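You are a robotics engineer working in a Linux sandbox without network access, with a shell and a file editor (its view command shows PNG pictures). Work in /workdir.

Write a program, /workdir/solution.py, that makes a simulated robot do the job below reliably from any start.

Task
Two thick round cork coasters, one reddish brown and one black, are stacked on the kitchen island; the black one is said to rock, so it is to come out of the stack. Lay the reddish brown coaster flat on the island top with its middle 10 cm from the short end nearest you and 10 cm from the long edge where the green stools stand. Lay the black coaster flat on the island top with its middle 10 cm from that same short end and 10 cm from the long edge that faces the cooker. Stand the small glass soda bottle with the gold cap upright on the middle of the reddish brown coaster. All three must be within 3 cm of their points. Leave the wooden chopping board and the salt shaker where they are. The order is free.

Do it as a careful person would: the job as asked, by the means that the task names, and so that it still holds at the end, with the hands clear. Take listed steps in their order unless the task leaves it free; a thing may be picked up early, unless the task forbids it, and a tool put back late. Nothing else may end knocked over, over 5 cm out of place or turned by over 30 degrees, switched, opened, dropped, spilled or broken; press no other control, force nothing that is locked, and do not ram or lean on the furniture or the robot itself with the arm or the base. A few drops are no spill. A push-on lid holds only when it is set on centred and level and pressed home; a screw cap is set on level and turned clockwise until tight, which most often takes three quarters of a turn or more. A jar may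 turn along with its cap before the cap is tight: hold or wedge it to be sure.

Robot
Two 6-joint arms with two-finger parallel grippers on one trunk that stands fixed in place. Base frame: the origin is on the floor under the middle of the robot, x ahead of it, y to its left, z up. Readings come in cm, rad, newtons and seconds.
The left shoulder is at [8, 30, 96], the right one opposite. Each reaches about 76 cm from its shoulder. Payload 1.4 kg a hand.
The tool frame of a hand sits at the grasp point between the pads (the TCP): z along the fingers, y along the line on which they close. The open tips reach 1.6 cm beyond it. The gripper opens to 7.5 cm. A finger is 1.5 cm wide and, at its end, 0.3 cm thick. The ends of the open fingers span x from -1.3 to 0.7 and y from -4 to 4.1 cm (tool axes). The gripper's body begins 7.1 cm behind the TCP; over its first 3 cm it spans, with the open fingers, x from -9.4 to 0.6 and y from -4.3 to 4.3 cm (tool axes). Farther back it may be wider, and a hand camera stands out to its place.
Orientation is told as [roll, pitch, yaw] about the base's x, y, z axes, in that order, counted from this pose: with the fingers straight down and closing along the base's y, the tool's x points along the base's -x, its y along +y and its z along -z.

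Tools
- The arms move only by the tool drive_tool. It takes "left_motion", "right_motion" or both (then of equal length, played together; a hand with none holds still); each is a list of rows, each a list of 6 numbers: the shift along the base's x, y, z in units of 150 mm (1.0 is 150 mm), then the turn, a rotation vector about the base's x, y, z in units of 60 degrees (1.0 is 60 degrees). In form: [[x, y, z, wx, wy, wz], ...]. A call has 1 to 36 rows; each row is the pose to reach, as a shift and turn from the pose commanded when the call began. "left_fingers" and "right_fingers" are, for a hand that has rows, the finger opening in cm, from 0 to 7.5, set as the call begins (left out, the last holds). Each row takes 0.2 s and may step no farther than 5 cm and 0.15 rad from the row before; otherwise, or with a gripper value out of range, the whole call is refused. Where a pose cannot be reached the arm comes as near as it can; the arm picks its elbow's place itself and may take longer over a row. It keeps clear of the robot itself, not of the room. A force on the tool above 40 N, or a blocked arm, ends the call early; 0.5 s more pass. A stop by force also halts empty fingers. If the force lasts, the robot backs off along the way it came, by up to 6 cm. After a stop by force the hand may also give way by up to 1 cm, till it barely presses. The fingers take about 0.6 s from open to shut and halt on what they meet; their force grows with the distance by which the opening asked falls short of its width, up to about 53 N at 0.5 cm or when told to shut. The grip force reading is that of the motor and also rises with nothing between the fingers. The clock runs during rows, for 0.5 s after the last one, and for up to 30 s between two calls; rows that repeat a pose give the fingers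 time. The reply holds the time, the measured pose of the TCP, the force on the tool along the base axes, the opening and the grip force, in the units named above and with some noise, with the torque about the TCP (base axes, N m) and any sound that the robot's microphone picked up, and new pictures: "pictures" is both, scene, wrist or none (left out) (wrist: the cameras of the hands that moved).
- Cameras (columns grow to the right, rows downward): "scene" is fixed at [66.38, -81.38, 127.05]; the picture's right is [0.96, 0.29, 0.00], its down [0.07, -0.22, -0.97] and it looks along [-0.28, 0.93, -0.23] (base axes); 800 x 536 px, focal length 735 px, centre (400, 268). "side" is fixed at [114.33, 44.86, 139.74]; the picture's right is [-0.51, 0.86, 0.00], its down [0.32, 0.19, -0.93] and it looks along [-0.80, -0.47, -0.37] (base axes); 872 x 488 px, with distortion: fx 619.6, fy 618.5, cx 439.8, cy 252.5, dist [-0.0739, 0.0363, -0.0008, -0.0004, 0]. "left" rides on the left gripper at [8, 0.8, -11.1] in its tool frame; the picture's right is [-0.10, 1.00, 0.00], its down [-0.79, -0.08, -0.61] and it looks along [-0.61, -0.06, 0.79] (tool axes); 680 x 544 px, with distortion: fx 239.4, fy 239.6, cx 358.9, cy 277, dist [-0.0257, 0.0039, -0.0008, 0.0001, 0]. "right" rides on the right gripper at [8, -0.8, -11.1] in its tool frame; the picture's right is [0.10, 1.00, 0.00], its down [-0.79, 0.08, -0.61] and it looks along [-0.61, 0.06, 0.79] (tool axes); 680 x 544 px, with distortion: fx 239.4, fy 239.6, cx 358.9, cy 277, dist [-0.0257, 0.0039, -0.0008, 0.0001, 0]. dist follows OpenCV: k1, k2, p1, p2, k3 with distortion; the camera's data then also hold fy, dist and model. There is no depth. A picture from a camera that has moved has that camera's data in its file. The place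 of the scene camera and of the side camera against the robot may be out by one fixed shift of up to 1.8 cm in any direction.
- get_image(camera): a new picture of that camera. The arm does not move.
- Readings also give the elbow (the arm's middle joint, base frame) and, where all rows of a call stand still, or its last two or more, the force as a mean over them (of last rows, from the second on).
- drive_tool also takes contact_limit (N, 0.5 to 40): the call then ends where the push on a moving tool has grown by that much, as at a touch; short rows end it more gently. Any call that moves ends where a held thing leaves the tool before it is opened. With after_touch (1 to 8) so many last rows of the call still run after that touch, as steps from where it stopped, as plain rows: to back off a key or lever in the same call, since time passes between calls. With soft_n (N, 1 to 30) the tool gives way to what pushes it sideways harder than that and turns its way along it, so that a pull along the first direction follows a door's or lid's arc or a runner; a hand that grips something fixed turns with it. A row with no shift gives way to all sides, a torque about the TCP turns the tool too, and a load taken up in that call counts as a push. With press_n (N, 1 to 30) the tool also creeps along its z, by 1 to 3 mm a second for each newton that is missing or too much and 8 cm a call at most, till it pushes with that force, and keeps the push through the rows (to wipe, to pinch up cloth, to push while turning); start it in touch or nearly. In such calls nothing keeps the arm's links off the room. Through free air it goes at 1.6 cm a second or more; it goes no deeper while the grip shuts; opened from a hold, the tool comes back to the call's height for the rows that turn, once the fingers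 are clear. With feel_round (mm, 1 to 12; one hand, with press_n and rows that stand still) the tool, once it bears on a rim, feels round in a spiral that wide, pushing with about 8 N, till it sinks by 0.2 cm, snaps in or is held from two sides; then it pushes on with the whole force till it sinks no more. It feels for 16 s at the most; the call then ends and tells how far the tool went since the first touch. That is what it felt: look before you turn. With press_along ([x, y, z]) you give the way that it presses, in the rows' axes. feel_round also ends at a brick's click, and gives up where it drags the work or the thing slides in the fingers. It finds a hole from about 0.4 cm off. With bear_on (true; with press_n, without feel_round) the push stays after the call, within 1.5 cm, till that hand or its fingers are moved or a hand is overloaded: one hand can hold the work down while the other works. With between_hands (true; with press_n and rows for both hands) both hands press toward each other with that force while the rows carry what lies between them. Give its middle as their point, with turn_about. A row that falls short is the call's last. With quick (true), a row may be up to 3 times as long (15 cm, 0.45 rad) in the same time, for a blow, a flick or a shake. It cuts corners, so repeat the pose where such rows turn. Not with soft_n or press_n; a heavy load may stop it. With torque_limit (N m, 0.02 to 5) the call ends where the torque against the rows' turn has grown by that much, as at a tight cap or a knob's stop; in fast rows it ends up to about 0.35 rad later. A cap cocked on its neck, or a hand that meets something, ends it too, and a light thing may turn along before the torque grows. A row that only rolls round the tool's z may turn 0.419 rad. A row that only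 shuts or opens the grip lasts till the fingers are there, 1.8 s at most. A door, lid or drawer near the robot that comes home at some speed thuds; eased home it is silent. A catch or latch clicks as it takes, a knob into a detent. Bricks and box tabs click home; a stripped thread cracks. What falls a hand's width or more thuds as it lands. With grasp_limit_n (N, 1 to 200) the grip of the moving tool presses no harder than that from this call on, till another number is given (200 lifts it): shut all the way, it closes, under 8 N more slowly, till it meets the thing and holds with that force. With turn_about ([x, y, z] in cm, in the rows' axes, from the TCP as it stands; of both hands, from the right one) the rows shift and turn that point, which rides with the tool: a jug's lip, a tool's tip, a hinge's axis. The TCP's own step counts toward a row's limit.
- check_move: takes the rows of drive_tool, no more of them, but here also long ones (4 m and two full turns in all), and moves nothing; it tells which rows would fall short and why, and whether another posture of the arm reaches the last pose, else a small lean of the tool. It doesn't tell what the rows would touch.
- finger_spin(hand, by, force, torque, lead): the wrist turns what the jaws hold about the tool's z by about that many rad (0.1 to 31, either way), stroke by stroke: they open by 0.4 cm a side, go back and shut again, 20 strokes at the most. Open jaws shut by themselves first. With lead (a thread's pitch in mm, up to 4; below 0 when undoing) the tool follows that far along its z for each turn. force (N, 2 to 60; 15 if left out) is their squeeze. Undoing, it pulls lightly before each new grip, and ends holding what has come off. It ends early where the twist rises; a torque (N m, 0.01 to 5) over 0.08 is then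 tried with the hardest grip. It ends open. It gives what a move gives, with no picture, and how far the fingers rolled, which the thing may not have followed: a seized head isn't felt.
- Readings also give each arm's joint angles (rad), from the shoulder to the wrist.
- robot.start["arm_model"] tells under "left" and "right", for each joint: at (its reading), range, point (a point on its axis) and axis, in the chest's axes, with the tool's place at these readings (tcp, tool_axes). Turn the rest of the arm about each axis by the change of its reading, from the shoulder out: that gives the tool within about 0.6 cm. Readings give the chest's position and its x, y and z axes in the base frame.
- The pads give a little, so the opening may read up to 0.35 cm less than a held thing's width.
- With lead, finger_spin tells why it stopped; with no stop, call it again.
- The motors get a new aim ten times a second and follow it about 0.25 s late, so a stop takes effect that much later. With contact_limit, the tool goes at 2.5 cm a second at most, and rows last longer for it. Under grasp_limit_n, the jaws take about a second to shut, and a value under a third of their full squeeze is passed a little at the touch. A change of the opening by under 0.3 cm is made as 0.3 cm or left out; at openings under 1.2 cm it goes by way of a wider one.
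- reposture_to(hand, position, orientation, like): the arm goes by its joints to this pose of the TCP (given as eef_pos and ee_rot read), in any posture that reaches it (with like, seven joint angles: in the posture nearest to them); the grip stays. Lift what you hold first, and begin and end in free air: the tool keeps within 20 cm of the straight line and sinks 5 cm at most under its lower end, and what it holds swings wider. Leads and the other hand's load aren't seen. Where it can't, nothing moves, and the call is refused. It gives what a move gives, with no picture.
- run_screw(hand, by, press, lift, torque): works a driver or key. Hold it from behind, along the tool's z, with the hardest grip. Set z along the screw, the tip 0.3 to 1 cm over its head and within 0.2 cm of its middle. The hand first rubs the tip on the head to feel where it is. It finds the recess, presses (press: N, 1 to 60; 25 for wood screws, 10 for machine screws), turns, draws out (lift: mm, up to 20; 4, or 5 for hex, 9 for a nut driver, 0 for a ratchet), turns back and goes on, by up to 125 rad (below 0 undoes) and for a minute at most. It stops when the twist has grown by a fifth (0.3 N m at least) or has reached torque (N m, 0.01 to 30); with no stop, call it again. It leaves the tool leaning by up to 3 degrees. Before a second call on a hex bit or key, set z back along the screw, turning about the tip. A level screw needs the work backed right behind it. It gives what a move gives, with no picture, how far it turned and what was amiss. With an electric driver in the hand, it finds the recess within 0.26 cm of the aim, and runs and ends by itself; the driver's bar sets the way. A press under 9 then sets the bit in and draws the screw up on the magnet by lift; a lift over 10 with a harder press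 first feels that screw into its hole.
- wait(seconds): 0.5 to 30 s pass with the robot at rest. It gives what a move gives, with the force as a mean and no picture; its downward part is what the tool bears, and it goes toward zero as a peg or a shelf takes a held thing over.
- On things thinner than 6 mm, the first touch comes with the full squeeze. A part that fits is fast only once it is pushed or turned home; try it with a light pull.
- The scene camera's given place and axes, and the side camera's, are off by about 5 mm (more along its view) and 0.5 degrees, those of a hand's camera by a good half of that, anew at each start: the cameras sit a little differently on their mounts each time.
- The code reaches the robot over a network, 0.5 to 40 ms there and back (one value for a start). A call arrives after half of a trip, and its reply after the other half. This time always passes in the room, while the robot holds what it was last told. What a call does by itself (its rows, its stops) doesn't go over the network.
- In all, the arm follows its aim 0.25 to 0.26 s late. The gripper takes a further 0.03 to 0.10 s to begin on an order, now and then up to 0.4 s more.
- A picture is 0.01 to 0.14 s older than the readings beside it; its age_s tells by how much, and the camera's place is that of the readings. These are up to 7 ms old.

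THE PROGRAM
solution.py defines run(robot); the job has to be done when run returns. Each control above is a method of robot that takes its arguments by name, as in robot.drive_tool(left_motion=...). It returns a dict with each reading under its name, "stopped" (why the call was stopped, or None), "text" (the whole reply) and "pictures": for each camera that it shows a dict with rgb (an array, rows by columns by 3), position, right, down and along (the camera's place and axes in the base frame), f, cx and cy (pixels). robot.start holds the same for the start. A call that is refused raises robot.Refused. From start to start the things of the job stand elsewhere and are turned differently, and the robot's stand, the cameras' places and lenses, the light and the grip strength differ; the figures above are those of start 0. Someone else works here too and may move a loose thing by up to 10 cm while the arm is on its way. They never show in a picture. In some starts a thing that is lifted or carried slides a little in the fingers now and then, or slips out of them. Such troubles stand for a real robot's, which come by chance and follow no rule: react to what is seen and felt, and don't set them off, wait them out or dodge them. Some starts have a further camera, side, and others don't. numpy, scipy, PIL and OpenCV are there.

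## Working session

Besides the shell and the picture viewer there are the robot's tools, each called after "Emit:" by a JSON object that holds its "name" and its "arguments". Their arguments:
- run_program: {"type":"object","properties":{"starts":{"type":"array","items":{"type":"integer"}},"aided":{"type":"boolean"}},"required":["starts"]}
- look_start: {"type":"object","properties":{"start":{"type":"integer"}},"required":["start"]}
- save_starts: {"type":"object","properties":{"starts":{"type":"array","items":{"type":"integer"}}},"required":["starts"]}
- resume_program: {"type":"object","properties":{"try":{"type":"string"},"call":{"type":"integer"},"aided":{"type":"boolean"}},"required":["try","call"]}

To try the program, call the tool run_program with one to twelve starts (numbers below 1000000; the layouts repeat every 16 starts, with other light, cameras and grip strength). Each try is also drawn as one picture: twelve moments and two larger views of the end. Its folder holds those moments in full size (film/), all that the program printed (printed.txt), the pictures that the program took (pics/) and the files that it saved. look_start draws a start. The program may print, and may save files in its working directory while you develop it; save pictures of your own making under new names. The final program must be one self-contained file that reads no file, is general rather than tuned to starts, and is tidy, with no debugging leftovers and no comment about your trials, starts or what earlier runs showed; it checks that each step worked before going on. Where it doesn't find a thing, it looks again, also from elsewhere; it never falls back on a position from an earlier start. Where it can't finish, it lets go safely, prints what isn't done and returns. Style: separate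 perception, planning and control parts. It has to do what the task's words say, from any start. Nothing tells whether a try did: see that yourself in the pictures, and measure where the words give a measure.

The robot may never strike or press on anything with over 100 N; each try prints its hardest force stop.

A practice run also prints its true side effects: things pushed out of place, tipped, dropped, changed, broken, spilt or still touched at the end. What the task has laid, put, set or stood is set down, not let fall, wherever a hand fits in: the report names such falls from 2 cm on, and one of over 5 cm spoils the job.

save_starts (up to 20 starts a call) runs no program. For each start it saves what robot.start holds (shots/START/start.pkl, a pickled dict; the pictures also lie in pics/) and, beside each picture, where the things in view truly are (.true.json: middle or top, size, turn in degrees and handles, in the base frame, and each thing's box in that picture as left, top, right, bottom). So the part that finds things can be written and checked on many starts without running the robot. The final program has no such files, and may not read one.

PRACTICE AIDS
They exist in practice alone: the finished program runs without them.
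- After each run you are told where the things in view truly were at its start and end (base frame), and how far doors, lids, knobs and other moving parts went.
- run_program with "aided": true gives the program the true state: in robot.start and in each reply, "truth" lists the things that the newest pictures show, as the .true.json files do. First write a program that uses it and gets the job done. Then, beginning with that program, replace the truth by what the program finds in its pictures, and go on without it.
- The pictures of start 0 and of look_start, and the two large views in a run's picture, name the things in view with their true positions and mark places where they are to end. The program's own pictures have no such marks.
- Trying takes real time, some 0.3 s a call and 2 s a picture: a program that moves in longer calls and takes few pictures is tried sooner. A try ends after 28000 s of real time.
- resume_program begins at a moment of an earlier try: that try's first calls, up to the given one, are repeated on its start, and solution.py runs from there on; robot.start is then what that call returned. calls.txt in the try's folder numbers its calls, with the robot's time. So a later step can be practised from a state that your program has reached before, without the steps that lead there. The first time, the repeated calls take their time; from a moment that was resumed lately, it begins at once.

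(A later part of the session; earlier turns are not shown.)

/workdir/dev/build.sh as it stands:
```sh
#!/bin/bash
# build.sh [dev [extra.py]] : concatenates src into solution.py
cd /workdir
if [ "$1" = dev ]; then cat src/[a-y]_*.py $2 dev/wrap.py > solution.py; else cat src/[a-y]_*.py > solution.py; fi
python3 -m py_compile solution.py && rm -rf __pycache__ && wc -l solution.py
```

```bash
cd /workdir && sed -n 1130,1530p solution.py
```

```text
            way = [a.toward(b, share) for a, b in ((tool, corner), (corner, end)) for share in (0.2, 0.4, 0.7, 1.0)]
            if self.ease(way) > -0.1:
                gaps = [self.clearance(self.error.joints_for(pose), opening) for pose in way]
                options.append((3 * min(*gaps, 1.5) + min(gaps[-1], 5) - 0.05 * retreat, corner, end))
        return max(options, key=lambda option: option[0], default=(0, tool, tool))[1:]

    def carry_path(self, kind, grip, start, end, opening):
        """Tool poses that take a held thing from above start to above end, no higher than it has to be."""
        first, last = start @ grip, end @ grip
        count = int(max(np.linalg.norm(last.pos - first.pos) / 2, np.linalg.norm(first.step_to(last)[3:]) / 0.08)) + 2
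        path, heights = [], []
        for share in np.linspace(0, 1, count):
            rot = start.toward(end, share).rot
            tool = Pose(first.toward(last, share).pos - rot @ grip.pos, rot)
            low = (tool @ grip).at(LOAD_POINTS[kind])[:, 2].min()
            for rise in np.arange(1.5, HIGHEST_CARRY, 0.5) + TABLE_Z - low:
                lifted = tool.shifted(rise * UP)
                joints = self.error.joints_for(lifted)
                load = (lifted @ grip).at(LOAD_POINTS[kind])
                if (joint_room(joints) > 0.02 and self.gap(load, [kind], wary=False).min() > 1.45
                        and self.clearance(joints, opening, [kind]) > 1.5):
                    path.append(tool)
                    heights.append(lifted.pos[2])
                    break
            else:
                if share > 0:
                    return None
        heights = [max(height - 0.8 * max(0, abs(index - other) - 1) for other, height in enumerate(heights))
                   for index in range(len(path))]
        path = [Pose([*tool.pos[:2], height], tool.rot) for tool, height in zip(path, heights)]
        return path if self.ease(path) > 0 else None


# ----------------------------------------------------------------------------------------------
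# Planning: ways to take and set down the things
# ----------------------------------------------------------------------------------------------
PINCH_OPENING, RELEASE_OPENING = 5.2, 4.6
LEAST_PINCH = 1.3  # how deep a finger has to get under a rim
NECK_HEIGHT = 13.8
PUSH_HEIGHT = 1.0
SHUT_BLADES = np.concatenate([np.linspace(FINGER_BLADE[tip], FINGER_BLADE[root], 25) * [1, side, 1]
                              for tip, root in ((2, 5), (3, 7)) for side in (1, -1)])
AZIMUTHS = np.radians(np.arange(-90, 91, 5))


def lower_tip_at(tip, azimuth, dip, roll, opening):
    """The tool pose with fingers closing vertically that has the lower finger's pad end at this point."""
    rot = pointing(azimuth, dip, roll)
    return Pose(tip - rot @ [0, -np.sign(roll) * opening / 2, TIP_REACH], rot)


class RimPinch:
    """Taking a coaster by a part of its rim that overhangs, one finger under it and one over it."""
    opening = PINCH_OPENING

    def __init__(self, kind, hand, azimuth, roll, dip=0):
        self.kind, self.hand, self.azimuth, self.roll, self.dip = kind, hand, azimuth, roll, dip
        self.depth = 0.0

    def overhang(self, room):
        """How deep a fingertip can go under the rim."""
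        way = heading(self.azimuth)
        depths = np.arange(0, 3.05, 0.1)
        tips = room.solids[self.kind][1].pos - 0.9 * UP + np.outer(depths - COASTER_RADIUS, way)
        free = np.min([room.gap(tips + side * np.cross(UP, way), [self.kind]) for side in (-0.6, 0.6)], axis=0) > 0.05
        return depths[-1] if free.all() else depths[np.argmin(free)] - 0.1

    def aim(self, room):
        """Work out the tool's poses for the coaster as it lies now."""
        self.depth = min(self.overhang(room), 2.4)
        way = heading(self.azimuth)
        rim = room.solids[self.kind][1].pos - COASTER_RADIUS * way

        def pose(depth, height, dip=self.dip):
            return lower_tip_at(rim + depth * way + height * UP, self.azimuth, dip, self.roll, self.opening)

        self.hover, self.ready, self.close = pose(-5, 6), pose(-3.5, -0.9), pose(-0.8, -0.9)
        self.inside, self.hold = pose(self.depth, -0.9), pose(self.depth + 0.1, -0.1, max(self.dip - 7, 5))
        self.lifted = pose(self.depth, 1.5, 2)
        self.poses = [self.hover, self.ready, self.inside, self.hold, self.lifted]
        return self

    def grip(self):
        """The pose that the coaster will have in the tool."""
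        level = Pose(rot=pointing(0, 0, self.roll)).inverse()
        return level @ Pose([COASTER_RADIUS + TIP_REACH - self.depth, 0, -COASTER_HEIGHT / 2])

    def set_down(self, goal, azimuth, grip):
        return RimRelease(goal, azimuth, self.roll, grip)


class RimRelease:
    """Laying a pinched coaster down: far edge first, then the near edge rides down on the lower finger."""
    opening = RELEASE_OPENING

    def __init__(self, goal, azimuth, roll, grip):
        self.goal, way = goal, heading(azimuth)
        turned = Pose(rot=pointing(azimuth, 12, roll))
        coaster = turned @ grip
        shift = goal - coaster.pos
        shift[2] = goal[2] - coaster.at(LOAD_POINTS["red"])[:, 2].min()
        self.down = turned.shifted(shift)
        tip = self.down.at([0, -np.sign(roll) * COASTER_HEIGHT / 2, TIP_REACH])
        tip[2] = goal[2] + 0.65
        self.tipped = lower_tip_at(tip - 0.4 * way, azimuth, 32, roll, self.opening)
        self.out = self.tipped.shifted(-(COASTER_RADIUS - (goal - tip) @ way + 2.0) * way)
        self.away = self.out.shifted(6 * UP)
        self.poses = [self.down, self.tipped, self.out, self.away]


class NeckGrasp:
    """Taking the standing bottle by its neck, under the cap."""
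    kind, opening = "bottle", FULL_OPEN

    def __init__(self, hand, azimuth, dip):
        self.hand, self.azimuth, self.dip = hand, azimuth, dip

    def aim(self, room):
        self.bottle = Pose(room.solids["bottle"][1].pos)
        self.hold = Pose(self.bottle.pos + NECK_HEIGHT * UP, pointing(self.azimuth, self.dip))
        way = heading(self.azimuth)
        self.ready = self.hold.shifted(-6 * way)
        self.hover = self.hold.shifted(-11 * way + 3 * UP)
        self.lifted = self.hold.shifted(1.8 * UP - 0.8 * way)
        self.poses = [self.hover, self.ready, self.hold, self.lifted]
        return self

    def grip(self):
        return self.hold.inverse() @ self.bottle

    @staticmethod
    def set_down(goal, azimuth, grip):
        return NeckRelease(goal, azimuth, grip)


class NeckRelease:
    """Standing the held bottle upright on a point."""
    opening = FULL_OPEN

    def __init__(self, goal, azimuth, grip):
        self.goal = goal
        upright = Pose(goal) @ grip.inverse()
        self.down = Pose(goal, turn_z(azimuth - bearing(upright.rot[:, 2]))) @ grip.inverse()
        self.out = self.down.shifted(-5 * heading(azimuth))
        self.away = self.out.shifted(-2 * heading(azimuth) + 6 * UP)
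        self.poses = [self.down, self.out, self.away]


class Slide:
    """Sliding a lying coaster to a place with the fingers shut: down to ready, along the stroke, out and away.

    Each way to slide sets STYLES (dips and rolls, degrees), LONGEST (its stroke), BEHIND (how far behind the
    coaster's middle the fingertips come down) and FARTHEST (how far from the arm's base they can do that).
    """
    opening = 0.0

    def __init__(self, kind, hand, place, swing, dip, roll):
        self.kind, self.hand, self.place = kind, hand, place
        self.swing, self.dip, self.roll = swing, dip, roll

    def rot_at(self, point):
        return pointing(bearing(point - ARM_BASE[self.hand]) + self.swing, self.dip, self.roll)

    def rests(self, room):
        """The coaster's poses on its way."""
        start = room.solids[self.kind][1].pos
        return [resting_pose(place, room.supports(self.kind)) for place in np.linspace(start, self.place, 4)]


class Drag(Slide):
    """The pads' ends press on the coaster's middle. They grip it better than the island's top does."""
    STYLES = list(itertools.product((55, 65, 45), [0]))
    LONGEST, BEHIND, FARTHEST = 25.0, 0.0, 67.0

    def aim(self, room):
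        tips = [rest.at(COASTER_HEIGHT * UP) for rest in self.rests(room)]
        touching = [Pose(tip, self.rot_at(tip)) @ Pose([0, 0, -TIP_REACH]) for tip in tips]
        # The soft arm gives way the more, the farther it reaches.
        depths = [np.clip(gap_xy(tip, ARM_BASE[self.hand]) / 43, 1.0, 1.3) ** 2 * 2.2 for tip in tips]
        self.stroke = [pose.shifted(-depth * UP) for pose, depth in zip(touching, depths)]
        self.ready, self.out = touching[0].shifted(UP), touching[-1].shifted(UP)
        self.hover, self.away = self.ready.shifted(5 * UP), self.out.shifted(5 * UP)
        self.poses, self.merit = [self.hover, self.ready, *touching, self.away], -0.01 * abs(self.dip - 55)
        return self


class Push(Slide):
    """The fingers push at the coaster's rim from behind."""
    STYLES = list(itertools.product((26, 30, 36, 45, 60, 75), (90, -90, 0)))
    LONGEST, BEHIND, FARTHEST = 10.0, COASTER_RADIUS + 2.0, 76.0

    def aim(self, room):
        rests = self.rests(room)
        way = heading(bearing(self.place - rests[0].pos))
        rims = [rest.at(-COASTER_RADIUS * way) for rest in rests]
        rot = self.rot_at(rims[0])
        blades = SHUT_BLADES @ rot.T
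        tip = blades[np.argmin(blades[:, 2])]
        beside_rim = blades[blades[:, 2] < tip[2] + COASTER_HEIGHT - PUSH_HEIGHT]
        touch = np.average(beside_rim, axis=0, weights=np.exp(5 * beside_rim @ way))
        floors = [max(rim[2], support_height(rim - touch + tip + ring(1.5, 0, 6), room.supports(self.kind)).max())
                  for rim in rims]
        self.stroke = [Pose([*(rim - touch)[:2], floor + PUSH_HEIGHT - tip[2]], rot)
                       for rim, floor in zip(rims, floors)]
        self.stroke[0] = self.stroke[0].shifted(-0.6 * way)
        self.ready, self.out = self.stroke[0].shifted(-1.4 * way), self.stroke[-1].shifted(-1.8 * way)
        self.hover, self.away = self.ready.shifted(6 * UP), self.out.shifted(6 * UP)
        self.poses = [self.hover, self.ready, *self.stroke, self.out, self.away]
        overlap = (touch - tip) @ way  # fingers that lean far over the coaster ride up on it
        meets_rim = overlap < 1.5 and floors[0] < rims[0][2] + 0.5
        self.merit = 0.005 * self.dip - 0.5 * overlap if meets_rim else None
        return self


def rank_set_downs(room, grasp, goal, grip):
    """The workable ways to set down what this grasp holds, best first, each with its merit."""
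    ranked = []
    for azimuth in AZIMUTHS:
        release = grasp.set_down(goal, azimuth, grip)
        ease = room.ease(release.poses)
        if ease > MIN_JOINT_ROOM:
            ranked.append((4 * min(ease, 0.3) - 0.3 * abs(azimuth - grasp.azimuth), release))
    for merit, release in sorted(ranked, key=lambda option: -option[0]):
        if (room.least_clearance(release.poses[:-1], release.opening, [grasp.kind]) > -0.1
                and room.least_clearance([release.away], release.opening, [grasp.kind]) > 2.5):
            yield merit, release


def rank_pinches(rooms, kind):
    ranked = []
    for hand, azimuth, roll in itertools.product(HANDS, AZIMUTHS, (90, -90)):
        room = rooms[hand]
        overhang = RimPinch(kind, hand, azimuth, roll).overhang(room)
        if overhang < LEAST_PINCH:
            continue
        for dip in (5, 9, 13, 17, 21):
            pinch = RimPinch(kind, hand, azimuth, roll, dip).aim(room)
            ease, at_rim = room.ease(pinch.poses), [pinch.inside.shifted(-0.8 * heading(azimuth)), pinch.lifted]
            if (ease > MIN_JOINT_ROOM and room.least_clearance([pinch.hover, pinch.ready], pinch.opening) > 1.0
                    and room.least_clearance(at_rim, pinch.opening, [kind]) > 0.7):
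                ranked.append((4 * min(ease, 0.3) + 2.0 * min(overhang, 2.0) + 0.5 * overhang - 0.03 * dip, pinch))
                break
    return sorted(ranked, key=lambda option: -option[0])


def rank_slides(rooms, method, kind, place):
    """The workable drags or pushes of a coaster to a place, best first."""
    ranked = []
    for hand, swing, style in itertools.product(rooms, (0.0, 0.5, -0.5), method.STYLES):
        slide = method(kind, hand, place, swing, *style).aim(rooms[hand])
        ease = rooms[hand].ease(slide.poses + slide.stroke)
        if ease > MIN_JOINT_ROOM and slide.merit is not None:
            ranked.append((4 * min(ease, 0.3) + slide.merit - 0.005 * gap_xy(place, ARM_BASE[hand]), slide))
    for _, slide in sorted(ranked, key=lambda option: -option[0]):
        room = rooms[slide.hand]
        if (room.least_clearance(slide.poses, slide.opening, [kind]) > 0.7
                and room.least_clearance([slide.hover, slide.ready], slide.opening) > 0.5):
            yield slide


def rank_neck_grasps(rooms):
    ranked = []
    for hand, azimuth, dip in itertools.product(HANDS, AZIMUTHS, (-5, 3, 10, 18, 28, 40)):
        room = rooms[hand]
        grasp = NeckGrasp(hand, azimuth, dip).aim(room)
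        ease = room.ease(grasp.poses)
        if ease > MIN_JOINT_ROOM and room.least_clearance(grasp.poses, grasp.opening, ["bottle"]) > 1.5:
            ranked.append((4 * min(ease, 0.5) - 0.02 * abs(dip - 12), grasp))
    return sorted(ranked, key=lambda option: -option[0])


# ----------------------------------------------------------------------------------------------
# Planning: what to do next
# ----------------------------------------------------------------------------------------------
AIM_TOLERANCE, KEEP_TOLERANCE = 1.5, 2.4
HANDY_RANGE = 69.0  # a coaster farther than this from an arm's base can't be pushed any nearer to it


def base_gaps(places):
    """The level distances of places from each arm's base."""
    return np.array([gap_xy(places, ARM_BASE[hand]) for hand in HANDS])


class Planner:
    """Chooses the next step from how the things lie now."""

    def __init__(self, eyes):
        self.eyes, self.things = eyes, eyes.things
        self.placed = set()
        self.failed_slides = []

    def goal(self, kind):
        if kind == "bottle":
            return self.things["red"].pos + COASTER_HEIGHT * UP
        across = self.eyes.stool_side * (1 if kind == "red" else -1) * (ISLAND_WIDTH / 2 - GOAL_INSET)
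        return self.things["island"].pose.at([GOAL_INSET - ISLAND_LENGTH / 2, across, 0])

    def in_place(self, kind):
        """Whether a thing is at its goal. Once it has been, a little more is allowed for the scatter of looks."""
        if kind not in self.things or kind == "bottle" and not self.in_place("red"):
            return False
        body, goal = self.things[kind], self.goal(kind)
        tolerance = KEEP_TOLERANCE if kind in self.placed else AIM_TOLERANCE
        there = gap_xy(body.pos, goal) < tolerance and abs(body.pos[2] - goal[2]) < 0.8 and body.tilt < 5
        (self.placed.add if there else self.placed.discard)(kind)
        return there

    def undone(self):
        return [kind for kind in JOB_THINGS if not self.in_place(kind)]

    def covered(self, kind):
        body = self.things[kind]
        return any(self.things[other].pos[2] > body.pos[2] + 0.5
                   and gap_xy(self.things[other].pos, body.pos) < RADIUS[kind] + RADIUS[other] - 0.5
                   for other in JOB_THINGS)

    def spacing(self, kind, places, level):
        """How far a thing standing at each place keeps from all that rises above a level."""
        gaps = [np.full(np.shape(places)[:-1], 50.0)]
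        for other, body in self.things.items():
            if other == "bottle" != kind:
                gaps.append(gap_xy(places, body.pos) - BOTTLE_RADIUS - 1.5)
            elif other not in (kind, "island") and body.pos[2] + body.shape.high > level + 1.0:
                gaps.append(body.shape.footprint_gap(body.pose.local(places)))
        return np.min(gaps, axis=0) - RADIUS[kind]

    def goal_is_open(self, kind):
        if kind == "bottle":
            return self.in_place("red")
        return self.spacing(kind, self.goal(kind), TABLE_Z) > 0

    def off_the_lanes(self, places):
        """Which places are well away from the ways that the coasters still have to go."""
        lanes = [rod_gap(places, self.goal(kind), [*self.things[kind].pos[:2], TABLE_Z], 19.0)
                 for kind in COASTERS if kind in self.things and not self.in_place(kind)]
        return np.min(lanes + [np.ones(len(places))], axis=0) > 0

    def spare_places(self, kind):
        """Free places on the top where a thing may wait, the nearest first."""
        places = np.r_[[[*self.things[kind].pos[:2], TABLE_Z]], island_places(self.things["island"], 3.0, inset=7.0)]
        free = self.spacing(kind, places, TABLE_Z) > (4.0 if kind == "bottle" else 1.5)
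        free &= CABINET.footprint_gap(self.things["island"].pose.local(places)) < -1.0 - RADIUS[kind] * 0.7
        free &= base_gaps(places).min(axis=0) < (75 if kind == "bottle" else HANDY_RANGE)
        places = places[free & self.off_the_lanes(places) if kind == "bottle" else free]
        return list(places[np.argsort(gap_xy(places, self.things[kind].pos))[:30]])

    def destinations(self, kind):
        return [self.goal(kind)] if self.goal_is_open(kind) else self.spare_places(kind)

    def plan_release(self, grasp, grip, tool, places):
        """A way to set a load down as it sits in the fingers, at the first place that has one, and the path there."""
        room = Room(self.eyes, grasp.hand)
        for place in places:
            for _, release in itertools.islice(rank_set_downs(room, grasp, place, grip), 8):
                path = room.carry_path(grasp.kind, grip, tool, release.down, COASTER_HEIGHT)
                if path:
                    return release, path
        raise Trouble(f"there is no way to set {NAMES[grasp.kind]} down")

    def plan_transfer(self, kind):
        """The best grasp from which the thing can also be carried to its destination and set down, or None."""
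        rooms = {hand: Room(self.eyes, hand) for hand in HANDS}
        grasps = rank_neck_grasps(rooms) if kind == "bottle" else rank_pinches(rooms, kind)
        for place in self.destinations(kind)[:4]:
            options = []
            for merit, grasp in grasps[:70]:
                across = abs(place[1] - ARM_BASE[grasp.hand][1])
                for ease, release in itertools.islice(rank_set_downs(rooms[grasp.hand], grasp, place, grasp.grip()), 1):
                    options.append((merit + ease - 0.02 * across, grasp, release))
            for _, grasp, release in sorted(options, key=lambda option: -option[0]):
                if rooms[grasp.hand].carry_path(kind, grasp.grip(), grasp.lifted, release.down, COASTER_HEIGHT):
                    return grasp
        return None

    def slides_freely(self, kind, starts, ends):
        """Which straight ways keep clear of other things, or at least come no nearer to them."""
        level = self.things[kind].pose.at(LOAD_POINTS[kind])[:, 2].min()
        gaps = self.spacing(kind, np.linspace(*np.broadcast_arrays(starts, ends), 25), level)
        return ((gaps[1:] > 0.5) | (gaps[1:] >= gaps[:-1] - 0.01)).all(axis=0) & (gaps[-1] > 0)

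    def slide_ends(self, kind, places, costs):
        """The cheapest of these places in each direction that the coaster can slide to, cheapest first."""
        start = self.things[kind].pos
        ways = (places - start) * [1, 1, 0]
        usable = self.slides_freely(kind, start, places) & (np.linalg.norm(ways, axis=1) > 1.0)
        return places[usable][best_apart(unit(ways[usable]), -costs[usable], 40, 0.16)]

    def plan_slide(self, method, kind, place):
        """The best drag or push that takes a coaster to a place or some of the way there, or None."""
        start = self.things[kind].pos
        place = start + (place - start) * min(1.0, method.LONGEST / gap_xy(place, start))
        landing = start - method.BEHIND * heading(bearing(place - start))
        rooms = {hand: Room(self.eyes, hand) for hand in HANDS if gap_xy(landing, ARM_BASE[hand]) < method.FARTHEST}
        return next(rank_slides(rooms, method, kind, place), None)

    def plan_overhang(self, kind):
        """A push that takes a raised coaster out over the edge of its support, to where it can be pinched."""
        body = self.things[kind]
        support = min(self.eyes.supports(kind), key=lambda other: other.gap(body.pos))
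        places = island_places(self.things["island"], 0.7, inset=5.0)
        places = places[np.abs(support.shape.footprint_gap(support.pose.local(places)) + 5.0) < 0.4]
```

```bash
cd /workdir && sed -n 1530,1915p solution.py
```

```text
        places = places[np.abs(support.shape.footprint_gap(support.pose.local(places)) + 5.0) < 0.4]
        costs = gap_xy(places, body.pos) + 0.3 * gap_xy(places, self.goal(kind))
        for place in self.slide_ends(kind, places, costs):
            push, former = self.plan_slide(Push, kind, place), body.pose
            body.pose = Pose([*place[:2], former.pos[2]])
            workable = push and self.plan_transfer(kind)
            body.pose = former
            if workable:
                return push
        return None

    def plan_approach(self, kind):
        """A slide that takes a coaster nearer to its goal, round what is in the way."""
        start, goal = self.things[kind].pos, self.goal(kind)
        places = np.r_[[goal], island_places(self.things["island"], 1.5, inset=5.0)]
        left = gap_xy(places, goal) + 30 * ~self.slides_freely(kind, places, goal)
        better = left < gap_xy(start, goal) + 30 * ~self.slides_freely(kind, start, goal) - 1.0
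        better &= base_gaps(places).min(axis=0) < max(base_gaps(start).min(), HANDY_RANGE)
        costs = left + 0.8 * gap_xy(places, start)
        ends = self.slide_ends(kind, places[better], costs[better])
        methods = sorted((Drag, Push) if start[2] < TABLE_Z + 0.5 else (Push, Drag), key=self.failed_slides.count)
        slides = (self.plan_slide(method, kind, place) for method in methods for place in ends)
        return next(filter(None, slides), None)

    def plan_tack(self, kind):
        """A push that brings a far coaster nearer to the robot and leaves it on its support.

        Far out a hand can push only across its arm, so the hands take turns, each gaining a little.
        """
        start = self.things[kind].pos
        places = island_places(self.things["island"], 0.7, inset=5.0)
        places = places[gap_xy(places, start) < Push.LONGEST]
        borne = support_height(places[:, None] + ring(3.5, 0, 8), self.eyes.supports(kind)).min(axis=1) > start[2] - 0.5
        gains = base_gaps(start).mean() - base_gaps(places).mean(axis=0)
        useful = borne & (gains > 0.4) & (base_gaps(start).max() > HANDY_RANGE - 5)
        ends = self.slide_ends(kind, places[useful], -gains[useful])
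        return next(filter(None, (self.plan_slide(Push, kind, place) for place in ends)), None)

    def possible_steps(self):
        """Grasps and slides, most wanted first; None for each that can't be done."""
        waiting = [kind for kind in COASTERS if not self.in_place(kind)]
        free = [kind for kind in waiting if not self.covered(kind) and self.goal_is_open(kind)]
        raised = [kind for kind in free if self.things[kind].pos[2] > TABLE_Z + 2.0 and self.things[kind].tilt < 5]
        for kind in free:
            yield self.plan_transfer(kind) or self.plan_overhang(kind) if kind in raised else self.plan_approach(kind)
        in_the_way = not self.off_the_lanes(self.things["bottle"].pos[None])[0]
        if not self.in_place("bottle") and (in_the_way or "red" not in waiting):
            yield self.plan_transfer("bottle")
        for kind in free:
            yield self.plan_tack(kind)
        for kind in raised:
            yield self.plan_approach(kind)

    def next_step(self):
        for step in filter(None, self.possible_steps()):
            return step
        raise Trouble("there is no way to go on")


# ----------------------------------------------------------------------------------------------
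# Control: one arm
# ----------------------------------------------------------------------------------------------
ROWS_PER_CALL = 36
ROW_UNITS = np.repeat([15.0, np.pi / 3], 3)
BRISK, CALM, SLOW = 3.5, 1.5, 0.6  # cm a row
TURN_PER_CM = 0.04
SAG_PER_CM = {"red": 0.03, "black": 0.03, "bottle": 0.08}
HELD_WIDTH = {"red": (1.9, 3.1), "black": (1.9, 3.1), "bottle": (1.6, 3.6)}


class Arm:
    """Moves one arm to true poses. Each call is reckoned from the readings, so it also makes up for sag."""

    def __init__(self, robot, eyes, hand):
        self.robot, self.eyes, self.hand = robot, eyes, hand
        self.error = eyes.errors[hand]
        self.command = read_pose(eyes.reading, hand)
        self.load, self.grip = None, None

    @property
    def joints(self):
        return read_joints(self.eyes.reading, self.hand)

    @property
    def tool(self):
        return self.error.locate(self.joints)[0]

    @property
    def opening(self):
        return self.eyes.reading[self.hand + "_width"]

    @property
    def read_tool(self):
        return forward(self.hand, self.joints)[0]

    def holds_load(self):
        low, high = HELD_WIDTH[self.load]
        return low < self.opening < high

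    def play(self, origin, poses, opening=None):
        """Send poses, given as the motors read them, as rows counted from an origin."""
        arguments = {} if opening is None else {self.hand + "_fingers": opening}
        for first in range(0, len(poses), ROWS_PER_CALL):
            batch = poses[first:first + ROWS_PER_CALL]
            arguments[self.hand + "_motion"] = [(origin.step_to(pose) / ROW_UNITS).tolist() for pose in batch]
            try:
                self.eyes.reading = self.robot.drive_tool(**arguments)
            except self.robot.Refused as refusal:
                raise Trouble(f"the {self.hand} arm refused a move: {refusal}") from refusal
            if self.eyes.reading["stopped"]:
                self.command = self.read_tool
                raise Trouble(f"the {self.hand} arm stopped: {self.eyes.reading['stopped']}")
            self.command = self.command.stepped(origin.step_to(batch[-1]))
            origin = batch[-1]

    def follow(self, waypoints, pace, opening=None):
        """Go through joint waypoints in rows no longer than the pace."""
        here = self.joints
        poses, length = [self.read_tool], 0.0
        previous = poses[0]
        for target in waypoints:
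            for joints in np.linspace(here, target, int(np.abs(target - here).max() / 0.002) + 2)[1:]:
                pose = forward(self.hand, joints)[0]
                turn = np.linalg.norm(pose.rot - previous.rot) / np.sqrt(2)
                length += max(np.linalg.norm(pose.pos - previous.pos), turn / TURN_PER_CM)
                previous = pose
                if length > pace - 0.15:
                    poses.append(pose)
                    length = 0.0
            here = target
        self.play(poses[0], poses[1:] + [previous] * 2, opening)

    def move(self, *targets, pace=SLOW, opening=None):
        """Go along straight lines through true tool poses."""
        waypoints = []
        for start, end in zip((self.tool, *targets), targets):
            step = start.step_to(end)
            count = int(max(np.linalg.norm(step[:3]), np.linalg.norm(step[3:]) / 0.05)) + 1
            waypoints += [self.error.joints_for(start.toward(end, (k + 1) / count)) for k in range(count)]
        if any(joint_room(joints) < -0.15 for joints in waypoints):
            raise Trouble(f"the {self.hand} arm can't reach a pose")
        self.follow([np.clip(joints, JOINT_LOW - 0.02, JOINT_HIGH + 0.02) for joints in waypoints], pace, opening)

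    def reach(self, target, tolerance=0.25):
        """Go to a pose, and make up for what friction and weight leave of the way."""
        for attempt in range(4):
            self.move(target)
            shift, turn = np.linalg.norm(self.tool.step_to(target).reshape(2, 3), axis=1)
            if shift < tolerance and turn < 0.1 * tolerance or attempt >= 2 and shift < 3 * tolerance:
                return
        raise Trouble(f"the {self.hand} arm is held up")

    def rise(self, target):
        """Go up to a pose. The soft arm may take several tries, above all with a load."""
        for _ in range(8):
            if self.tool.pos[2] > target.pos[2] - 0.5:
                return
            self.move(target)
        raise Trouble(f"the {self.hand} arm doesn't get up")

    def carry(self, poses):
        """Take the load through poses, allowing for the arm's sagging more the farther it reaches."""
        reaches = np.array([gap_xy(pose.pos, ARM_BASE[self.hand]) for pose in (self.tool, *poses)])
        sags = SAG_PER_CM[self.load] * (reaches[1:] - reaches[0])
        self.move(*(pose.shifted(sag * UP) for pose, sag in zip(poses, sags)), pace=CALM)

    def travel(self, joints, opening):
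        """Go to a posture through free air, the hand empty."""
        self.follow(Room(self.eyes, self.hand).route(self.joints, joints, FULL_OPEN), BRISK, opening)
        self.command = self.read_tool

    def set_fingers(self, opening):
        self.play(self.command, [self.command] * 4, opening)

    def relax(self):
        """Take back what the command leads the tool by, so that the hand doesn't spring when it lets go."""
        self.play(self.command, [self.command.toward(self.read_tool, share) for share in np.linspace(0, 1, 9)[1:]])

    def withdraw(self):
        """Get the empty hand out from among the things, back and up."""
        self.relax()
        corner, end = Room(self.eyes, self.hand).way_out(self.tool, self.opening)
        self.move(corner, end, pace=CALM)
        self.rise(end)

    def look(self, *more):
        """Look with this hand's camera, the scene camera and any more; with a load, see how it sits."""
        if self.load:
            self.eyes.things[self.load].pose = self.tool @ self.grip
            self.eyes.held[self.load] = self.tool.pos
        self.eyes.look(self.hand, "scene", *more)
        self.eyes.held = {}
        if self.load:
            self.grip = self.tool.inverse() @ self.eyes.things[self.load].pose


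# ----------------------------------------------------------------------------------------------
# Control: the job
# ----------------------------------------------------------------------------------------------
# Joint angles of either arm in which its camera overlooks the island. In the first the arms are parked.
LOOKOUTS = np.array([[-0.17, -0.22, 1.15, 1.40, 1.20, -0.33], [-0.06, -0.42, 1.64, 1.33, 1.44, -0.20],
                     [0.19, 0.04, 1.09, 1.11, 1.51, -0.05], [-0.13, 0.13, 1.03, 1.05, 1.33, -0.18],
                     [0.45, -0.25, 1.20, 1.35, 1.95, 0.50], [0.13, -0.17, 1.26, 1.40, 1.44, -0.17]])
STAGE = 6  # poses of a carrying path between two looks
START_HEIGHT = TABLE_Z + 12.0
MOST_STEPS, MOST_SETBACKS = 16, 3


class Job:
    """Looks, takes the planner's next step, checks it, and so on until all is in place."""

    def __init__(self, robot):
        self.eyes = Eyes(robot)
        self.things = self.eyes.things
        self.planner = Planner(self.eyes)
        self.arms = {hand: Arm(robot, self.eyes, hand) for hand in HANDS}
        self.regrips = 0

    def look_from(self, lookout):
        """Look with all cameras; tells whether everything is found."""
        for arm in self.arms.values():
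            if np.abs(arm.joints - lookout).max() > 0.1 or arm.opening < FULL_OPEN - 0.5:
                arm.travel(lookout, FULL_OPEN)
        self.eyes.survey()
        return not self.eyes.missing()

    def look_around(self):
        """Park the hands and look; look from elsewhere as long as something is missing."""
        if not any(self.look_from(lookout) for lookout in LOOKOUTS):
            raise Trouble(" and ".join(NAMES[kind] for kind in self.eyes.missing()) + " can't be found")

    def reaim(self, arm, step):
        """Look, and aim the step at its thing as it is now."""
        before = {kind: self.things[kind].pos for kind in JOB_THINGS}
        arm.look()
        for kind in JOB_THINGS:
            if kind not in self.things or np.linalg.norm(self.things[kind].pos - before[kind]) > 2.0:
                raise Trouble(f"{NAMES[kind]} is no longer where it was")
        step.aim(Room(self.eyes, arm.hand))

    @staticmethod
    def check_hold(arm):
        if not arm.holds_load():
            raise Trouble(f"{NAMES[arm.load]} is not in the fingers")

    def pick_up(self, arm, grasp):
        arm.travel(arm.error.joints_for(grasp.hover), grasp.opening)
        self.reaim(arm, grasp)
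        arm.move(grasp.hover, grasp.ready, pace=CALM)
        self.reaim(arm, grasp)
        if grasp.kind == "bottle":
            arm.reach(grasp.hold.toward(grasp.ready, 0.3))
            arm.reach(grasp.hold)
        elif grasp.depth < LEAST_PINCH - 0.3:
            raise Trouble(f"too little of {NAMES[grasp.kind]} overhangs")
        else:
            arm.reach(grasp.close)
            arm.reach(grasp.inside)
            arm.move(grasp.hold)
        arm.set_fingers(0.0)
        arm.load, arm.grip = grasp.kind, grasp.grip()
        self.check_hold(arm)
        arm.move(grasp.lifted)
        arm.rise(grasp.lifted)
        self.check_hold(arm)
        arm.look()

    def deliver(self, arm, grasp, destinations, may_regrip=False):
        """Carry the load in stages, looking and planning anew between them, and set it down."""
        arrived = False
        for _ in range(12):
            release, path = self.planner.plan_release(grasp, arm.grip, arm.tool, destinations(grasp.kind))
            if arrived and gap_xy(arm.tool.pos, release.down.pos) < 3.5:
                return self.set_down(arm, release)
            arrived = len(path) < STAGE + 3
            if may_regrip and not arrived and arm.grip.inverse().pos[2] > NECK_HEIGHT + 1.3:
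                self.regrips += 1
                raise Trouble("the bottle has slid in the fingers")
            arm.rise(path[0])
            arm.carry(path if arrived else path[:STAGE])
            self.check_hold(arm)
            arm.look()
        raise Trouble(f"{NAMES[grasp.kind]} doesn't get to its place")

    def set_down(self, arm, release):
        arm.reach(release.down.shifted(1.0 * UP), tolerance=0.5)
        arm.move(release.down.shifted(-0.3 * UP))
        if arm.load == "bottle":
            arm.relax()
        else:
            arm.move(release.down)
        self.things[arm.load].pose = Pose(release.goal)
        arm.set_fingers(release.opening)
        kind, arm.load = arm.load, None
        if kind != "bottle":
            arm.reach(release.tipped, tolerance=0.45)
        arm.move(release.out)
        arm.move(release.away, pace=CALM)

    def slide(self, arm, slide):
        arm.travel(arm.error.joints_for(slide.hover), slide.opening)
        self.reaim(arm, slide)
        arm.move(slide.hover, slide.ready.shifted(0.5 * UP))
        self.reaim(arm, slide)
        way = gap_xy(self.things[slide.kind].pos, slide.place)
        if isinstance(slide, Push):
            for pose in slide.stroke:
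                arm.reach(pose, tolerance=0.35)
        else:
            arm.reach(slide.ready)
            arm.move(*slide.stroke)
        self.things[slide.kind].pose = resting_pose(slide.place, self.eyes.supports(slide.kind))
        arm.move(slide.out, slide.away)
        arm.rise(slide.away)
        arm.look()
        if slide.kind not in self.things or gap_xy(self.things[slide.kind].pos, slide.place) > 0.7 * way:
            self.planner.failed_slides.append(type(slide))
            raise Trouble(f"{NAMES[slide.kind]} didn't slide along")

    def recover(self, arm, step):
        """After a trouble: set down what is still held, see how things lie, and get the hand clear."""
        if arm.load and arm.holds_load():
            try:
                arm.look()
                return self.deliver(arm, step, self.planner.spare_places)
            except Trouble as trouble:
                print(trouble)
        if arm.load:
            self.let_go(arm)
        self.eyes.look(*self.eyes.cameras)
        arm.withdraw()

    def let_go(self, arm):
        """Lower the load, if it is still there, onto what is under it, and open the fingers."""
        kind, arm.load = arm.load, None
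        held = arm.tool @ arm.grip
        points = held.at(LOAD_POINTS[kind])
        drop = (points[:, 2] - support_height(points, self.eyes.supports(kind))).min()
        self.things[kind].pose = held.shifted(-drop * UP)
        if arm.opening > 1.0:
            try:
                arm.move(arm.tool.shifted(-max(drop, 0) * UP))
                arm.relax()
            finally:
                arm.set_fingers(FULL_OPEN if kind == "bottle" else min(arm.opening + 2.5, FULL_OPEN))

    def take_step(self):
        step = self.planner.next_step()
        arm = self.arms[step.hand]
        try:
            if isinstance(step, Slide):
                self.slide(arm, step)
            else:
                self.pick_up(arm, step)
                self.deliver(arm, step, self.planner.destinations, step.kind == "bottle" and self.regrips < 2)
        except Trouble as trouble:
            print(trouble)
            self.recover(arm, step)

    def begin(self):
        """Raise the hands over the height of the things, and take a first look."""
        for arm in self.arms.values():
            arm.move(arm.tool.shifted(max(0.0, START_HEIGHT - arm.tool.pos[2]) * UP), pace=BRISK, opening=FULL_OPEN)
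        self.look_from(LOOKOUTS[-1])

    def run(self):
        setbacks = 0
        for count in itertools.count():
            try:
                if count == 0:
                    self.begin()
                self.look_around()
                if not self.planner.undone() or count >= MOST_STEPS:
                    break
                self.take_step()
            except Trouble as trouble:
                print(trouble)
                setbacks += 1
                if setbacks > MOST_SETBACKS:
                    break
        undone = self.planner.undone()
        print("Not in place: " + ", ".join(NAMES[kind] for kind in undone) if undone else "All three are in place.")


def run(robot):
    Job(robot).run()
```

```bash
cd /workdir && sed -i 's/\btrials\b/draws/g' src/c_vision.py && dev/build.sh && grep -n "draws" solution.py && python3 -m pyflakes solution.py 2>&1 | head; md5sum solution.py; cp solution.py solution_final_v4.py
```

```text
1915 solution.py
585:            draws = random.multivariate_normal(mean, scatter, 700, method="cholesky")
586:            places = np.clip(np.rint(draws @ slopes.T).astype(int) + reach, 0, 2 * reach)
587:            scores = table[rows, places].sum(axis=1) - 0.5 * ((draws + start) ** 2).sum(axis=1)
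588:            best = draws[np.argsort(-scores)[:60]]
python3.13: No module named pyflakes
0746d26131d923355202dead5ceb8fef  solution.py
```

Emit:
{"name": "run_program", "arguments": {"starts": [30000,30001,30002,30003,30004,30005,30006,30007,30008,30009,30010,30011]}}

```text
start 30000: the program ran to its end; ended at 270 s after 190 calls; force stops 0; side effects: none; picture: runs/022_start30000/film.png
truly, at the start (base frame, cm): cork trivet middle [46.0, -5.7, 96.4], turned -180.0 degrees; island top top [101.0, -5.5, 90.0], turned 0.0 degrees; cork trivet middle [47.0, -7.4, 94.0], turned -180.0 degrees; amber soda bottle middle [74.5, 13.6, 98.2], turned -2.0 degrees; chopping board middle [57.5, -5.7, 91.4], turned 180.0 degrees; right stool seat middle [65.9, 20.8, 74.7], slid to 13.5 (shut 0.0, open 14.0)
truly, at the end (base frame, cm): cork trivet middle [48.9, 18.9, 91.2], turned 180.0 degrees; island top top [101.0, -5.5, 90.0], turned 0.0 degrees; cork trivet middle [48.4, -30.6, 91.2], turned 153.0 degrees; amber soda bottle middle [49.4, 18.3, 100.7], turned -5.0 degrees
truly, parts that move: right stool seat slides from 0 (shut) to 140 (open) mm: 135 at the start, 135 to 135 on the way, 135 at the end
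the bottle has slid in the fingers
All three are in place.

start 30001: the program ran to its end; ended at 212 s after 151 calls; force stops 0; side effects: none; picture: runs/022_start30001/film.png
truly, at the start (base frame, cm): cork trivet middle [57.6, -0.7, 96.4], turned -180.0 degrees; cork trivet middle [58.6, -2.4, 94.0], turned -180.0 degrees; amber soda bottle middle [78.1, 28.8, 98.2], turned -12.0 degrees; right stool seat middle [65.9, 25.8, 74.7], slid to 13.5 (shut 0.0, open 14.0)
truly, at the end (base frame, cm): cork trivet middle [48.8, 23.9, 91.2], turned 179.0 degrees; island top top [101.0, -0.5, 90.0], turned 0.0 degrees; cork trivet middle [48.4, -25.8, 91.2], turned 164.0 degrees; amber soda bottle middle [49.6, 23.4, 100.7], turned -12.0 degrees
truly, parts that move: right stool seat slides from 0 (shut) to 140 (open) mm: 135 at the start, 135 to 135 on the way, 135 at the end
All three are in place.

start 30002: the program ran to its end; ended at 209 s after 148 calls; force stops 0; side effects: none; picture: runs/022_start30002/film.png
truly, at the start (base frame, cm): cork trivet middle [45.2, -5.7, 96.4], turned -180.0 degrees; island top top [101.0, -5.5, 90.0], turned 0.0 degrees; cork trivet middle [46.2, -7.4, 94.0], turned -180.0 degrees; amber soda bottle middle [65.4, 19.7, 98.2], turned 19.0 degrees; chopping board middle [56.7, -5.7, 91.4], turned 180.0 degrees; right stool seat middle [65.9, 20.8, 74.7], slid to 13.5 (shut 0.0, open 14.0)
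truly, at the end (base frame, cm): cork trivet middle [48.5, 18.9, 91.2], turned -178.0 degrees; island top top [101.0, -5.5, 90.0], turned 0.0 degrees; cork trivet middle [48.5, -30.6, 91.2], turned 159.0 degrees; amber soda bottle middle [48.5, 18.8, 100.7], turned 20.0 degrees
truly, parts that move: right stool seat slides from 0 (shut) to 140 (open) mm: 135 at the start, 135 to 135 on the way, 135 at the end
All three are in place.

start 30003: the program ran to its end; ended at 203 s after 143 calls; force stops 0; side effects: none; picture: runs/022_start30003/film.png
truly, at the start (base frame, cm): cork trivet middle [51.4, -5.7, 96.4], turned -180.0 degrees; island top top [106.0, -5.5, 90.0], turned 0.0 degrees; cork trivet middle [52.4, -7.4, 94.0], turned -180.0 degrees; amber soda bottle middle [66.3, 16.9, 98.2], turned 168.0 degrees; chopping board middle [62.9, -5.7, 91.4], turned 180.0 degrees; right stool seat middle [70.9, 20.8, 74.7], slid to 13.5 (shut 0.0, open 14.0)
truly, at the end (base frame, cm): cork trivet middle [53.2, 19.2, 91.2], turned -178.0 degrees; island top top [106.0, -5.5, 90.0], turned 0.0 degrees; cork trivet middle [53.5, -30.7, 91.2], turned 180.0 degrees; amber soda bottle middle [53.0, 19.4, 100.7], turned 171.0 degrees
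truly, parts that move: right stool seat slides from 0 (shut) to 140 (open) mm: 135 at the start, 135 to 135 on the way, 135 at the end
All three are in place.

start 30004: the program ran to its end; ended at 220 s after 154 calls; force stops 0; side effects: none; picture: runs/022_start30004/film.png
truly, at the start (base frame, cm): cork trivet middle [63.8, -0.7, 96.4], turned -180.0 degrees; island top top [101.0, -0.5, 90.0], turned 0.0 degrees; cork trivet middle [64.8, -2.4, 94.0], turned 180.0 degrees; amber soda bottle middle [77.1, 29.9, 98.2], turned -33.0 degrees; right stool seat middle [65.9, 25.8, 74.7], slid to 13.5 (shut 0.0, open 14.0)
truly, at the end (base frame, cm): cork trivet middle [48.6, 24.1, 91.2], turned 178.0 degrees; island top top [101.0, -0.5, 90.0], turned 0.0 degrees; cork trivet middle [48.5, -25.7, 91.2], turned 175.0 degrees; amber soda bottle middle [48.5, 23.8, 100.6], turned -34.0 degrees
truly, parts that move: right stool seat slides from 0 (shut) to 140 (open) mm: 135 at the start, 135 to 135 on the way, 135 at the end
All three are in place.

start 30005: the program ran to its end; ended at 213 s after 153 calls; force stops 0; side effects: none; picture: runs/022_start30005/film.png
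truly, at the start (base frame, cm): cork trivet middle [58.6, -5.7, 96.4], turned -180.0 degrees; island top top [101.0, -5.5, 90.0], turned 0.0 degrees; cork trivet middle [59.6, -7.4, 94.0], turned -180.0 degrees; amber soda bottle middle [74.2, 22.4, 98.2], turned 84.0 degrees; right stool seat middle [65.9, 20.8, 74.7], slid to 13.5 (shut 0.0, open 14.0)
truly, at the end (base frame, cm): cork trivet middle [47.8, 18.8, 91.2], turned -178.0 degrees; island top top [101.0, -5.5, 90.0], turned 0.0 degrees; cork trivet middle [48.8, -31.0, 91.2], turned 161.0 degrees; amber soda bottle middle [47.5, 18.1, 100.7], turned 89.0 degrees
truly, parts that move: right stool seat slides from 0 (shut) to 140 (open) mm: 135 at the start, 135 to 135 on the way, 135 at the end
All three are in place.

start 30006: the program ran to its end; ended at 213 s after 151 calls; force stops 0; side effects: none; picture: runs/022_start30006/film.png
truly, at the start (base frame, cm): cork trivet middle [49.5, 2.4, 96.4], turned -180.0 degrees; island top top [101.0, -0.5, 90.0], turned 0.0 degrees; cork trivet middle [50.5, 0.7, 94.0], turned -180.0 degrees; amber soda bottle middle [72.9, 25.5, 98.2], turned 47.0 degrees; right stool seat middle [65.9, 25.8, 74.7], slid to 13.5 (shut 0.0, open 14.0); chopping board middle [61.0, 2.4, 91.4], turned 180.0 degrees
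truly, at the end (base frame, cm): cork trivet middle [48.1, 23.9, 91.2], turned -179.0 degrees; island top top [101.0, -0.5, 90.0], turned 0.0 degrees; cork trivet middle [48.6, -25.6, 91.2], turned 170.0 degrees; amber soda bottle middle [48.1, 23.8, 100.7], turned 51.0 degrees
truly, parts that move: right stool seat slides from 0 (shut) to 140 (open) mm: 135 at the start, 135 to 135 on the way, 135 at the end
All three are in place.

start 30007: the program ran to its end; ended at 269 s after 193 calls; force stops 0; side effects: none; picture: runs/022_start30007/film.png
truly, at the start (base frame, cm): cork trivet middle [45.7, 4.3, 96.4], turned -180.0 degrees; island top top [101.0, 4.5, 90.0], turned 0.0 degrees; cork trivet middle [46.7, 2.6, 94.0], turned 180.0 degrees; amber soda bottle middle [69.2, 33.8, 98.2], turned -118.0 degrees; chopping board middle [57.2, 4.3, 91.4], turned 180.0 degrees; right stool seat middle [65.9, 30.8, 74.7], slid to 13.5 (shut 0.0, open 14.0)
truly, at the end (base frame, cm): cork trivet middle [48.2, 29.1, 91.2], turned -169.0 degrees; island top top [101.0, 4.5, 90.0], turned 0.0 degrees; cork trivet middle [48.5, -20.7, 91.2], turned 161.0 degrees; amber soda bottle middle [48.5, 28.8, 100.7], turned -119.0 degrees
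truly, parts that move: right stool seat slides from 0 (shut) to 140 (open) mm: 135 at the start, 135 to 135 on the way, 135 at the end
the black coaster is no longer where it was
All three are in place.

start 30008: the program ran to its end; ended at 213 s after 157 calls; force stops 0; side effects: none; picture: runs/022_start30008/film.png
truly, at the start (base frame, cm): cork trivet middle [58.3, -0.7, 96.4], turned -180.0 degrees; island top top [96.0, -0.5, 90.0], turned 0.0 degrees; cork trivet middle [59.3, -2.4, 94.0], turned 180.0 degrees; amber soda bottle middle [76.9, 27.2, 98.2], turned 172.0 degrees; right stool seat middle [60.9, 25.8, 74.7], slid to 13.5 (shut 0.0, open 14.0)
truly, at the end (base frame, cm): cork trivet middle [43.4, 23.9, 91.2], turned -176.0 degrees; island top top [96.0, -0.5, 90.0], turned 0.0 degrees; cork trivet middle [43.5, -25.8, 91.2], turned 164.0 degrees; amber soda bottle middle [43.3, 23.7, 100.6], turned 172.0 degrees
truly, parts that move: right stool seat slides from 0 (shut) to 140 (open) mm: 135 at the start, 135 to 135 on the way, 135 at the end
All three are in place.

start 30009: the program ran to its end; ended at 204 s after 150 calls; force stops 0; side effects: none; picture: runs/022_start30009/film.png
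truly, at the start (base frame, cm): cork trivet middle [53.1, 9.3, 96.4], turned -180.0 degrees; island top top [101.0, 9.5, 90.0], turned 0.0 degrees; cork trivet middle [54.1, 7.6, 94.0], turned 180.0 degrees; amber soda bottle middle [76.6, 31.0, 98.2], turned 60.0 degrees; right stool seat middle [65.9, 35.8, 74.7], slid to 13.5 (shut 0.0, open 14.0); chopping board middle [64.6, 9.3, 91.4], turned 180.0 degrees
truly, at the end (base frame, cm): cork trivet middle [48.5, 33.8, 91.2], turned -175.0 degrees; island top top [101.0, 9.5, 90.0], turned 0.0 degrees; cork trivet middle [48.5, -15.6, 91.2], turned -175.0 degrees; amber soda bottle middle [48.3, 33.9, 100.7], turned 56.0 degrees
truly, parts that move: right stool seat slides from 0 (shut) to 140 (open) mm: 135 at the start, 135 to 135 on the way, 135 at the end
All three are in place.

start 30010: the program ran to its end; ended at 208 s after 148 calls; force stops 0; side effects: none; picture: runs/022_start30010/film.png
truly, at the start (base frame, cm): cork trivet middle [55.8, -0.7, 96.4], turned -180.0 degrees; island top top [96.0, -0.5, 90.0], turned 0.0 degrees; cork trivet middle [56.8, -2.4, 94.0], turned -180.0 degrees; amber soda bottle middle [65.1, 23.2, 98.2], turned -137.0 degrees; right stool seat middle [60.9, 25.8, 74.7], slid to 13.5 (shut 0.0, open 14.0); right stool lever middle [50.5, 28.7, 66.0], turned to -0.0 degrees (shut 0.0, open 14.0)
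truly, at the end (base frame, cm): cork trivet middle [43.8, 23.9, 91.2], turned -180.0 degrees; island top top [96.0, -0.5, 90.0], turned 0.0 degrees; cork trivet middle [43.5, -25.8, 91.2], turned 166.0 degrees; amber soda bottle middle [44.0, 23.9, 100.7], turned -137.0 degrees
truly, parts that move: right stool seat slides from 0 (shut) to 140 (open) mm: 135 at the start, 135 to 135 on the way, 135 at the end; right stool lever turns from 0 (shut) to 14 (open) degrees: -0 at the start, -0 to -0 on the way, -0 at the end
All three are in place.

start 30011: the program ran to its end; ended at 282 s after 198 calls; force stops 0; side effects: none; picture: runs/022_start30011/film.png
truly, at the start (base frame, cm): cork trivet middle [44.9, -0.7, 96.4], turned -180.0 degrees; island top top [101.0, -0.5, 90.0], turned 0.0 degrees; cork trivet middle [45.9, -2.4, 94.0], turned -180.0 degrees; amber soda bottle middle [65.3, 26.0, 98.2], turned -147.0 degrees; right stool seat middle [65.9, 25.8, 74.7], slid to 13.5 (shut 0.0, open 14.0); chopping board middle [56.4, -0.7, 91.4], turned -180.0 degrees
truly, at the end (base frame, cm): cork trivet middle [48.5, 24.0, 91.2], turned -171.0 degrees; island top top [101.0, -0.5, 90.0], turned 0.0 degrees; cork trivet middle [48.2, -25.6, 91.2], turned 153.0 degrees; amber soda bottle middle [48.0, 23.4, 100.6], turned -145.0 degrees
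truly, parts that move: right stool seat slides from 0 (shut) to 140 (open) mm: 135 at the start, 135 to 135 on the way, 135 at the end
the black coaster is no longer where it was
All three are in place.
```

```bash
cd /workdir && cat > /tmp/m.py <<'E'
import numpy as np
rows = {
30000:((101,-5.5),(48.9,18.9),(48.4,-30.6),(49.4,18.3)),
30001:((101,-0.5),(48.8,23.9),(48.4,-25.8),(49.6,23.4)),
30002:((101,-5.5),(48.5,18.9),(48.5,-30.6),(48.5,18.8)),
30003:((106,-5.5),(53.2,19.2),(53.5,-30.7),(53.0,19.4)),
30004:((101,-0.5),(48.6,24.1),(48.5,-25.7),(48.5,23.8)),
30005:((101,-5.5),(47.8,18.8),(48.8,-31.0),(47.5,18.1)),
30006:((101,-0.5),(48.1,23.9),(48.6,-25.6),(48.1,23.8)),
30007:((101,4.5),(48.2,29.1),(48.5,-20.7),(48.5,28.8)),
30008:((96,-0.5),(43.4,23.9),(43.5,-25.8),(43.3,23.7)),
30009:((101,9.5),(48.5,33.8),(48.5,-15.6),(48.3,33.9)),
30010:((96,-0.5),(43.8,23.9),(43.5,-25.8),(44.0,23.9)),
30011:((101,-0.5),(48.5,24.0),(48.2,-25.6),(48.0,23.4))}
for s,(i,r,b,o) in rows.items():
    i,r,b,o=map(np.array,(i,r,b,o))
    gr=i+[-53,25]; gb=i+[-53,-25]
    print(s,*[round(float(np.linalg.norm(v)),2) for v in (r-gr,b-gb,o-r,o-gr)])
E
python3 /tmp/m.py; cat runs/022_start30000/printed.txt; echo; cat runs/022_start30007/printed.txt; echo; cat runs/022_start30011/printed.txt; ls runs/022_start30011 runs/022_start30011/film; md5sum solution.py
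```

```text
30000 1.08 0.41 0.78 1.84
30001 1.0 0.5 0.94 1.94
30002 0.78 0.51 0.1 0.86
30003 0.36 0.54 0.28 0.1
30004 0.72 0.54 0.32 0.86
30005 0.73 0.94 0.76 1.49
30006 0.61 0.61 0.1 0.71
30007 0.45 0.54 0.42 0.86
30008 0.72 0.58 0.22 0.85
30009 0.86 0.51 0.22 0.67
30010 1.0 0.58 0.2 1.17
30011 0.71 0.22 0.78 1.1
the bottle has slid in the fingers
All three are in place.

the black coaster is no longer where it was
All three are in place.

the black coaster is no longer where it was
All three are in place.
runs/022_start30011:
calls.txt
film
film.png
pics
printed.txt
solution.py

runs/022_start30011/film:
00_0s.png
01_37s.png
02_57s.png
03_79s.png
04_98s.png
05_118s.png
06_139s.png
07_164s.png
08_191s.png
09_233s.png
10_263s.png
11_282s.png
0746d26131d923355202dead5ceb8fef  solution.py
```

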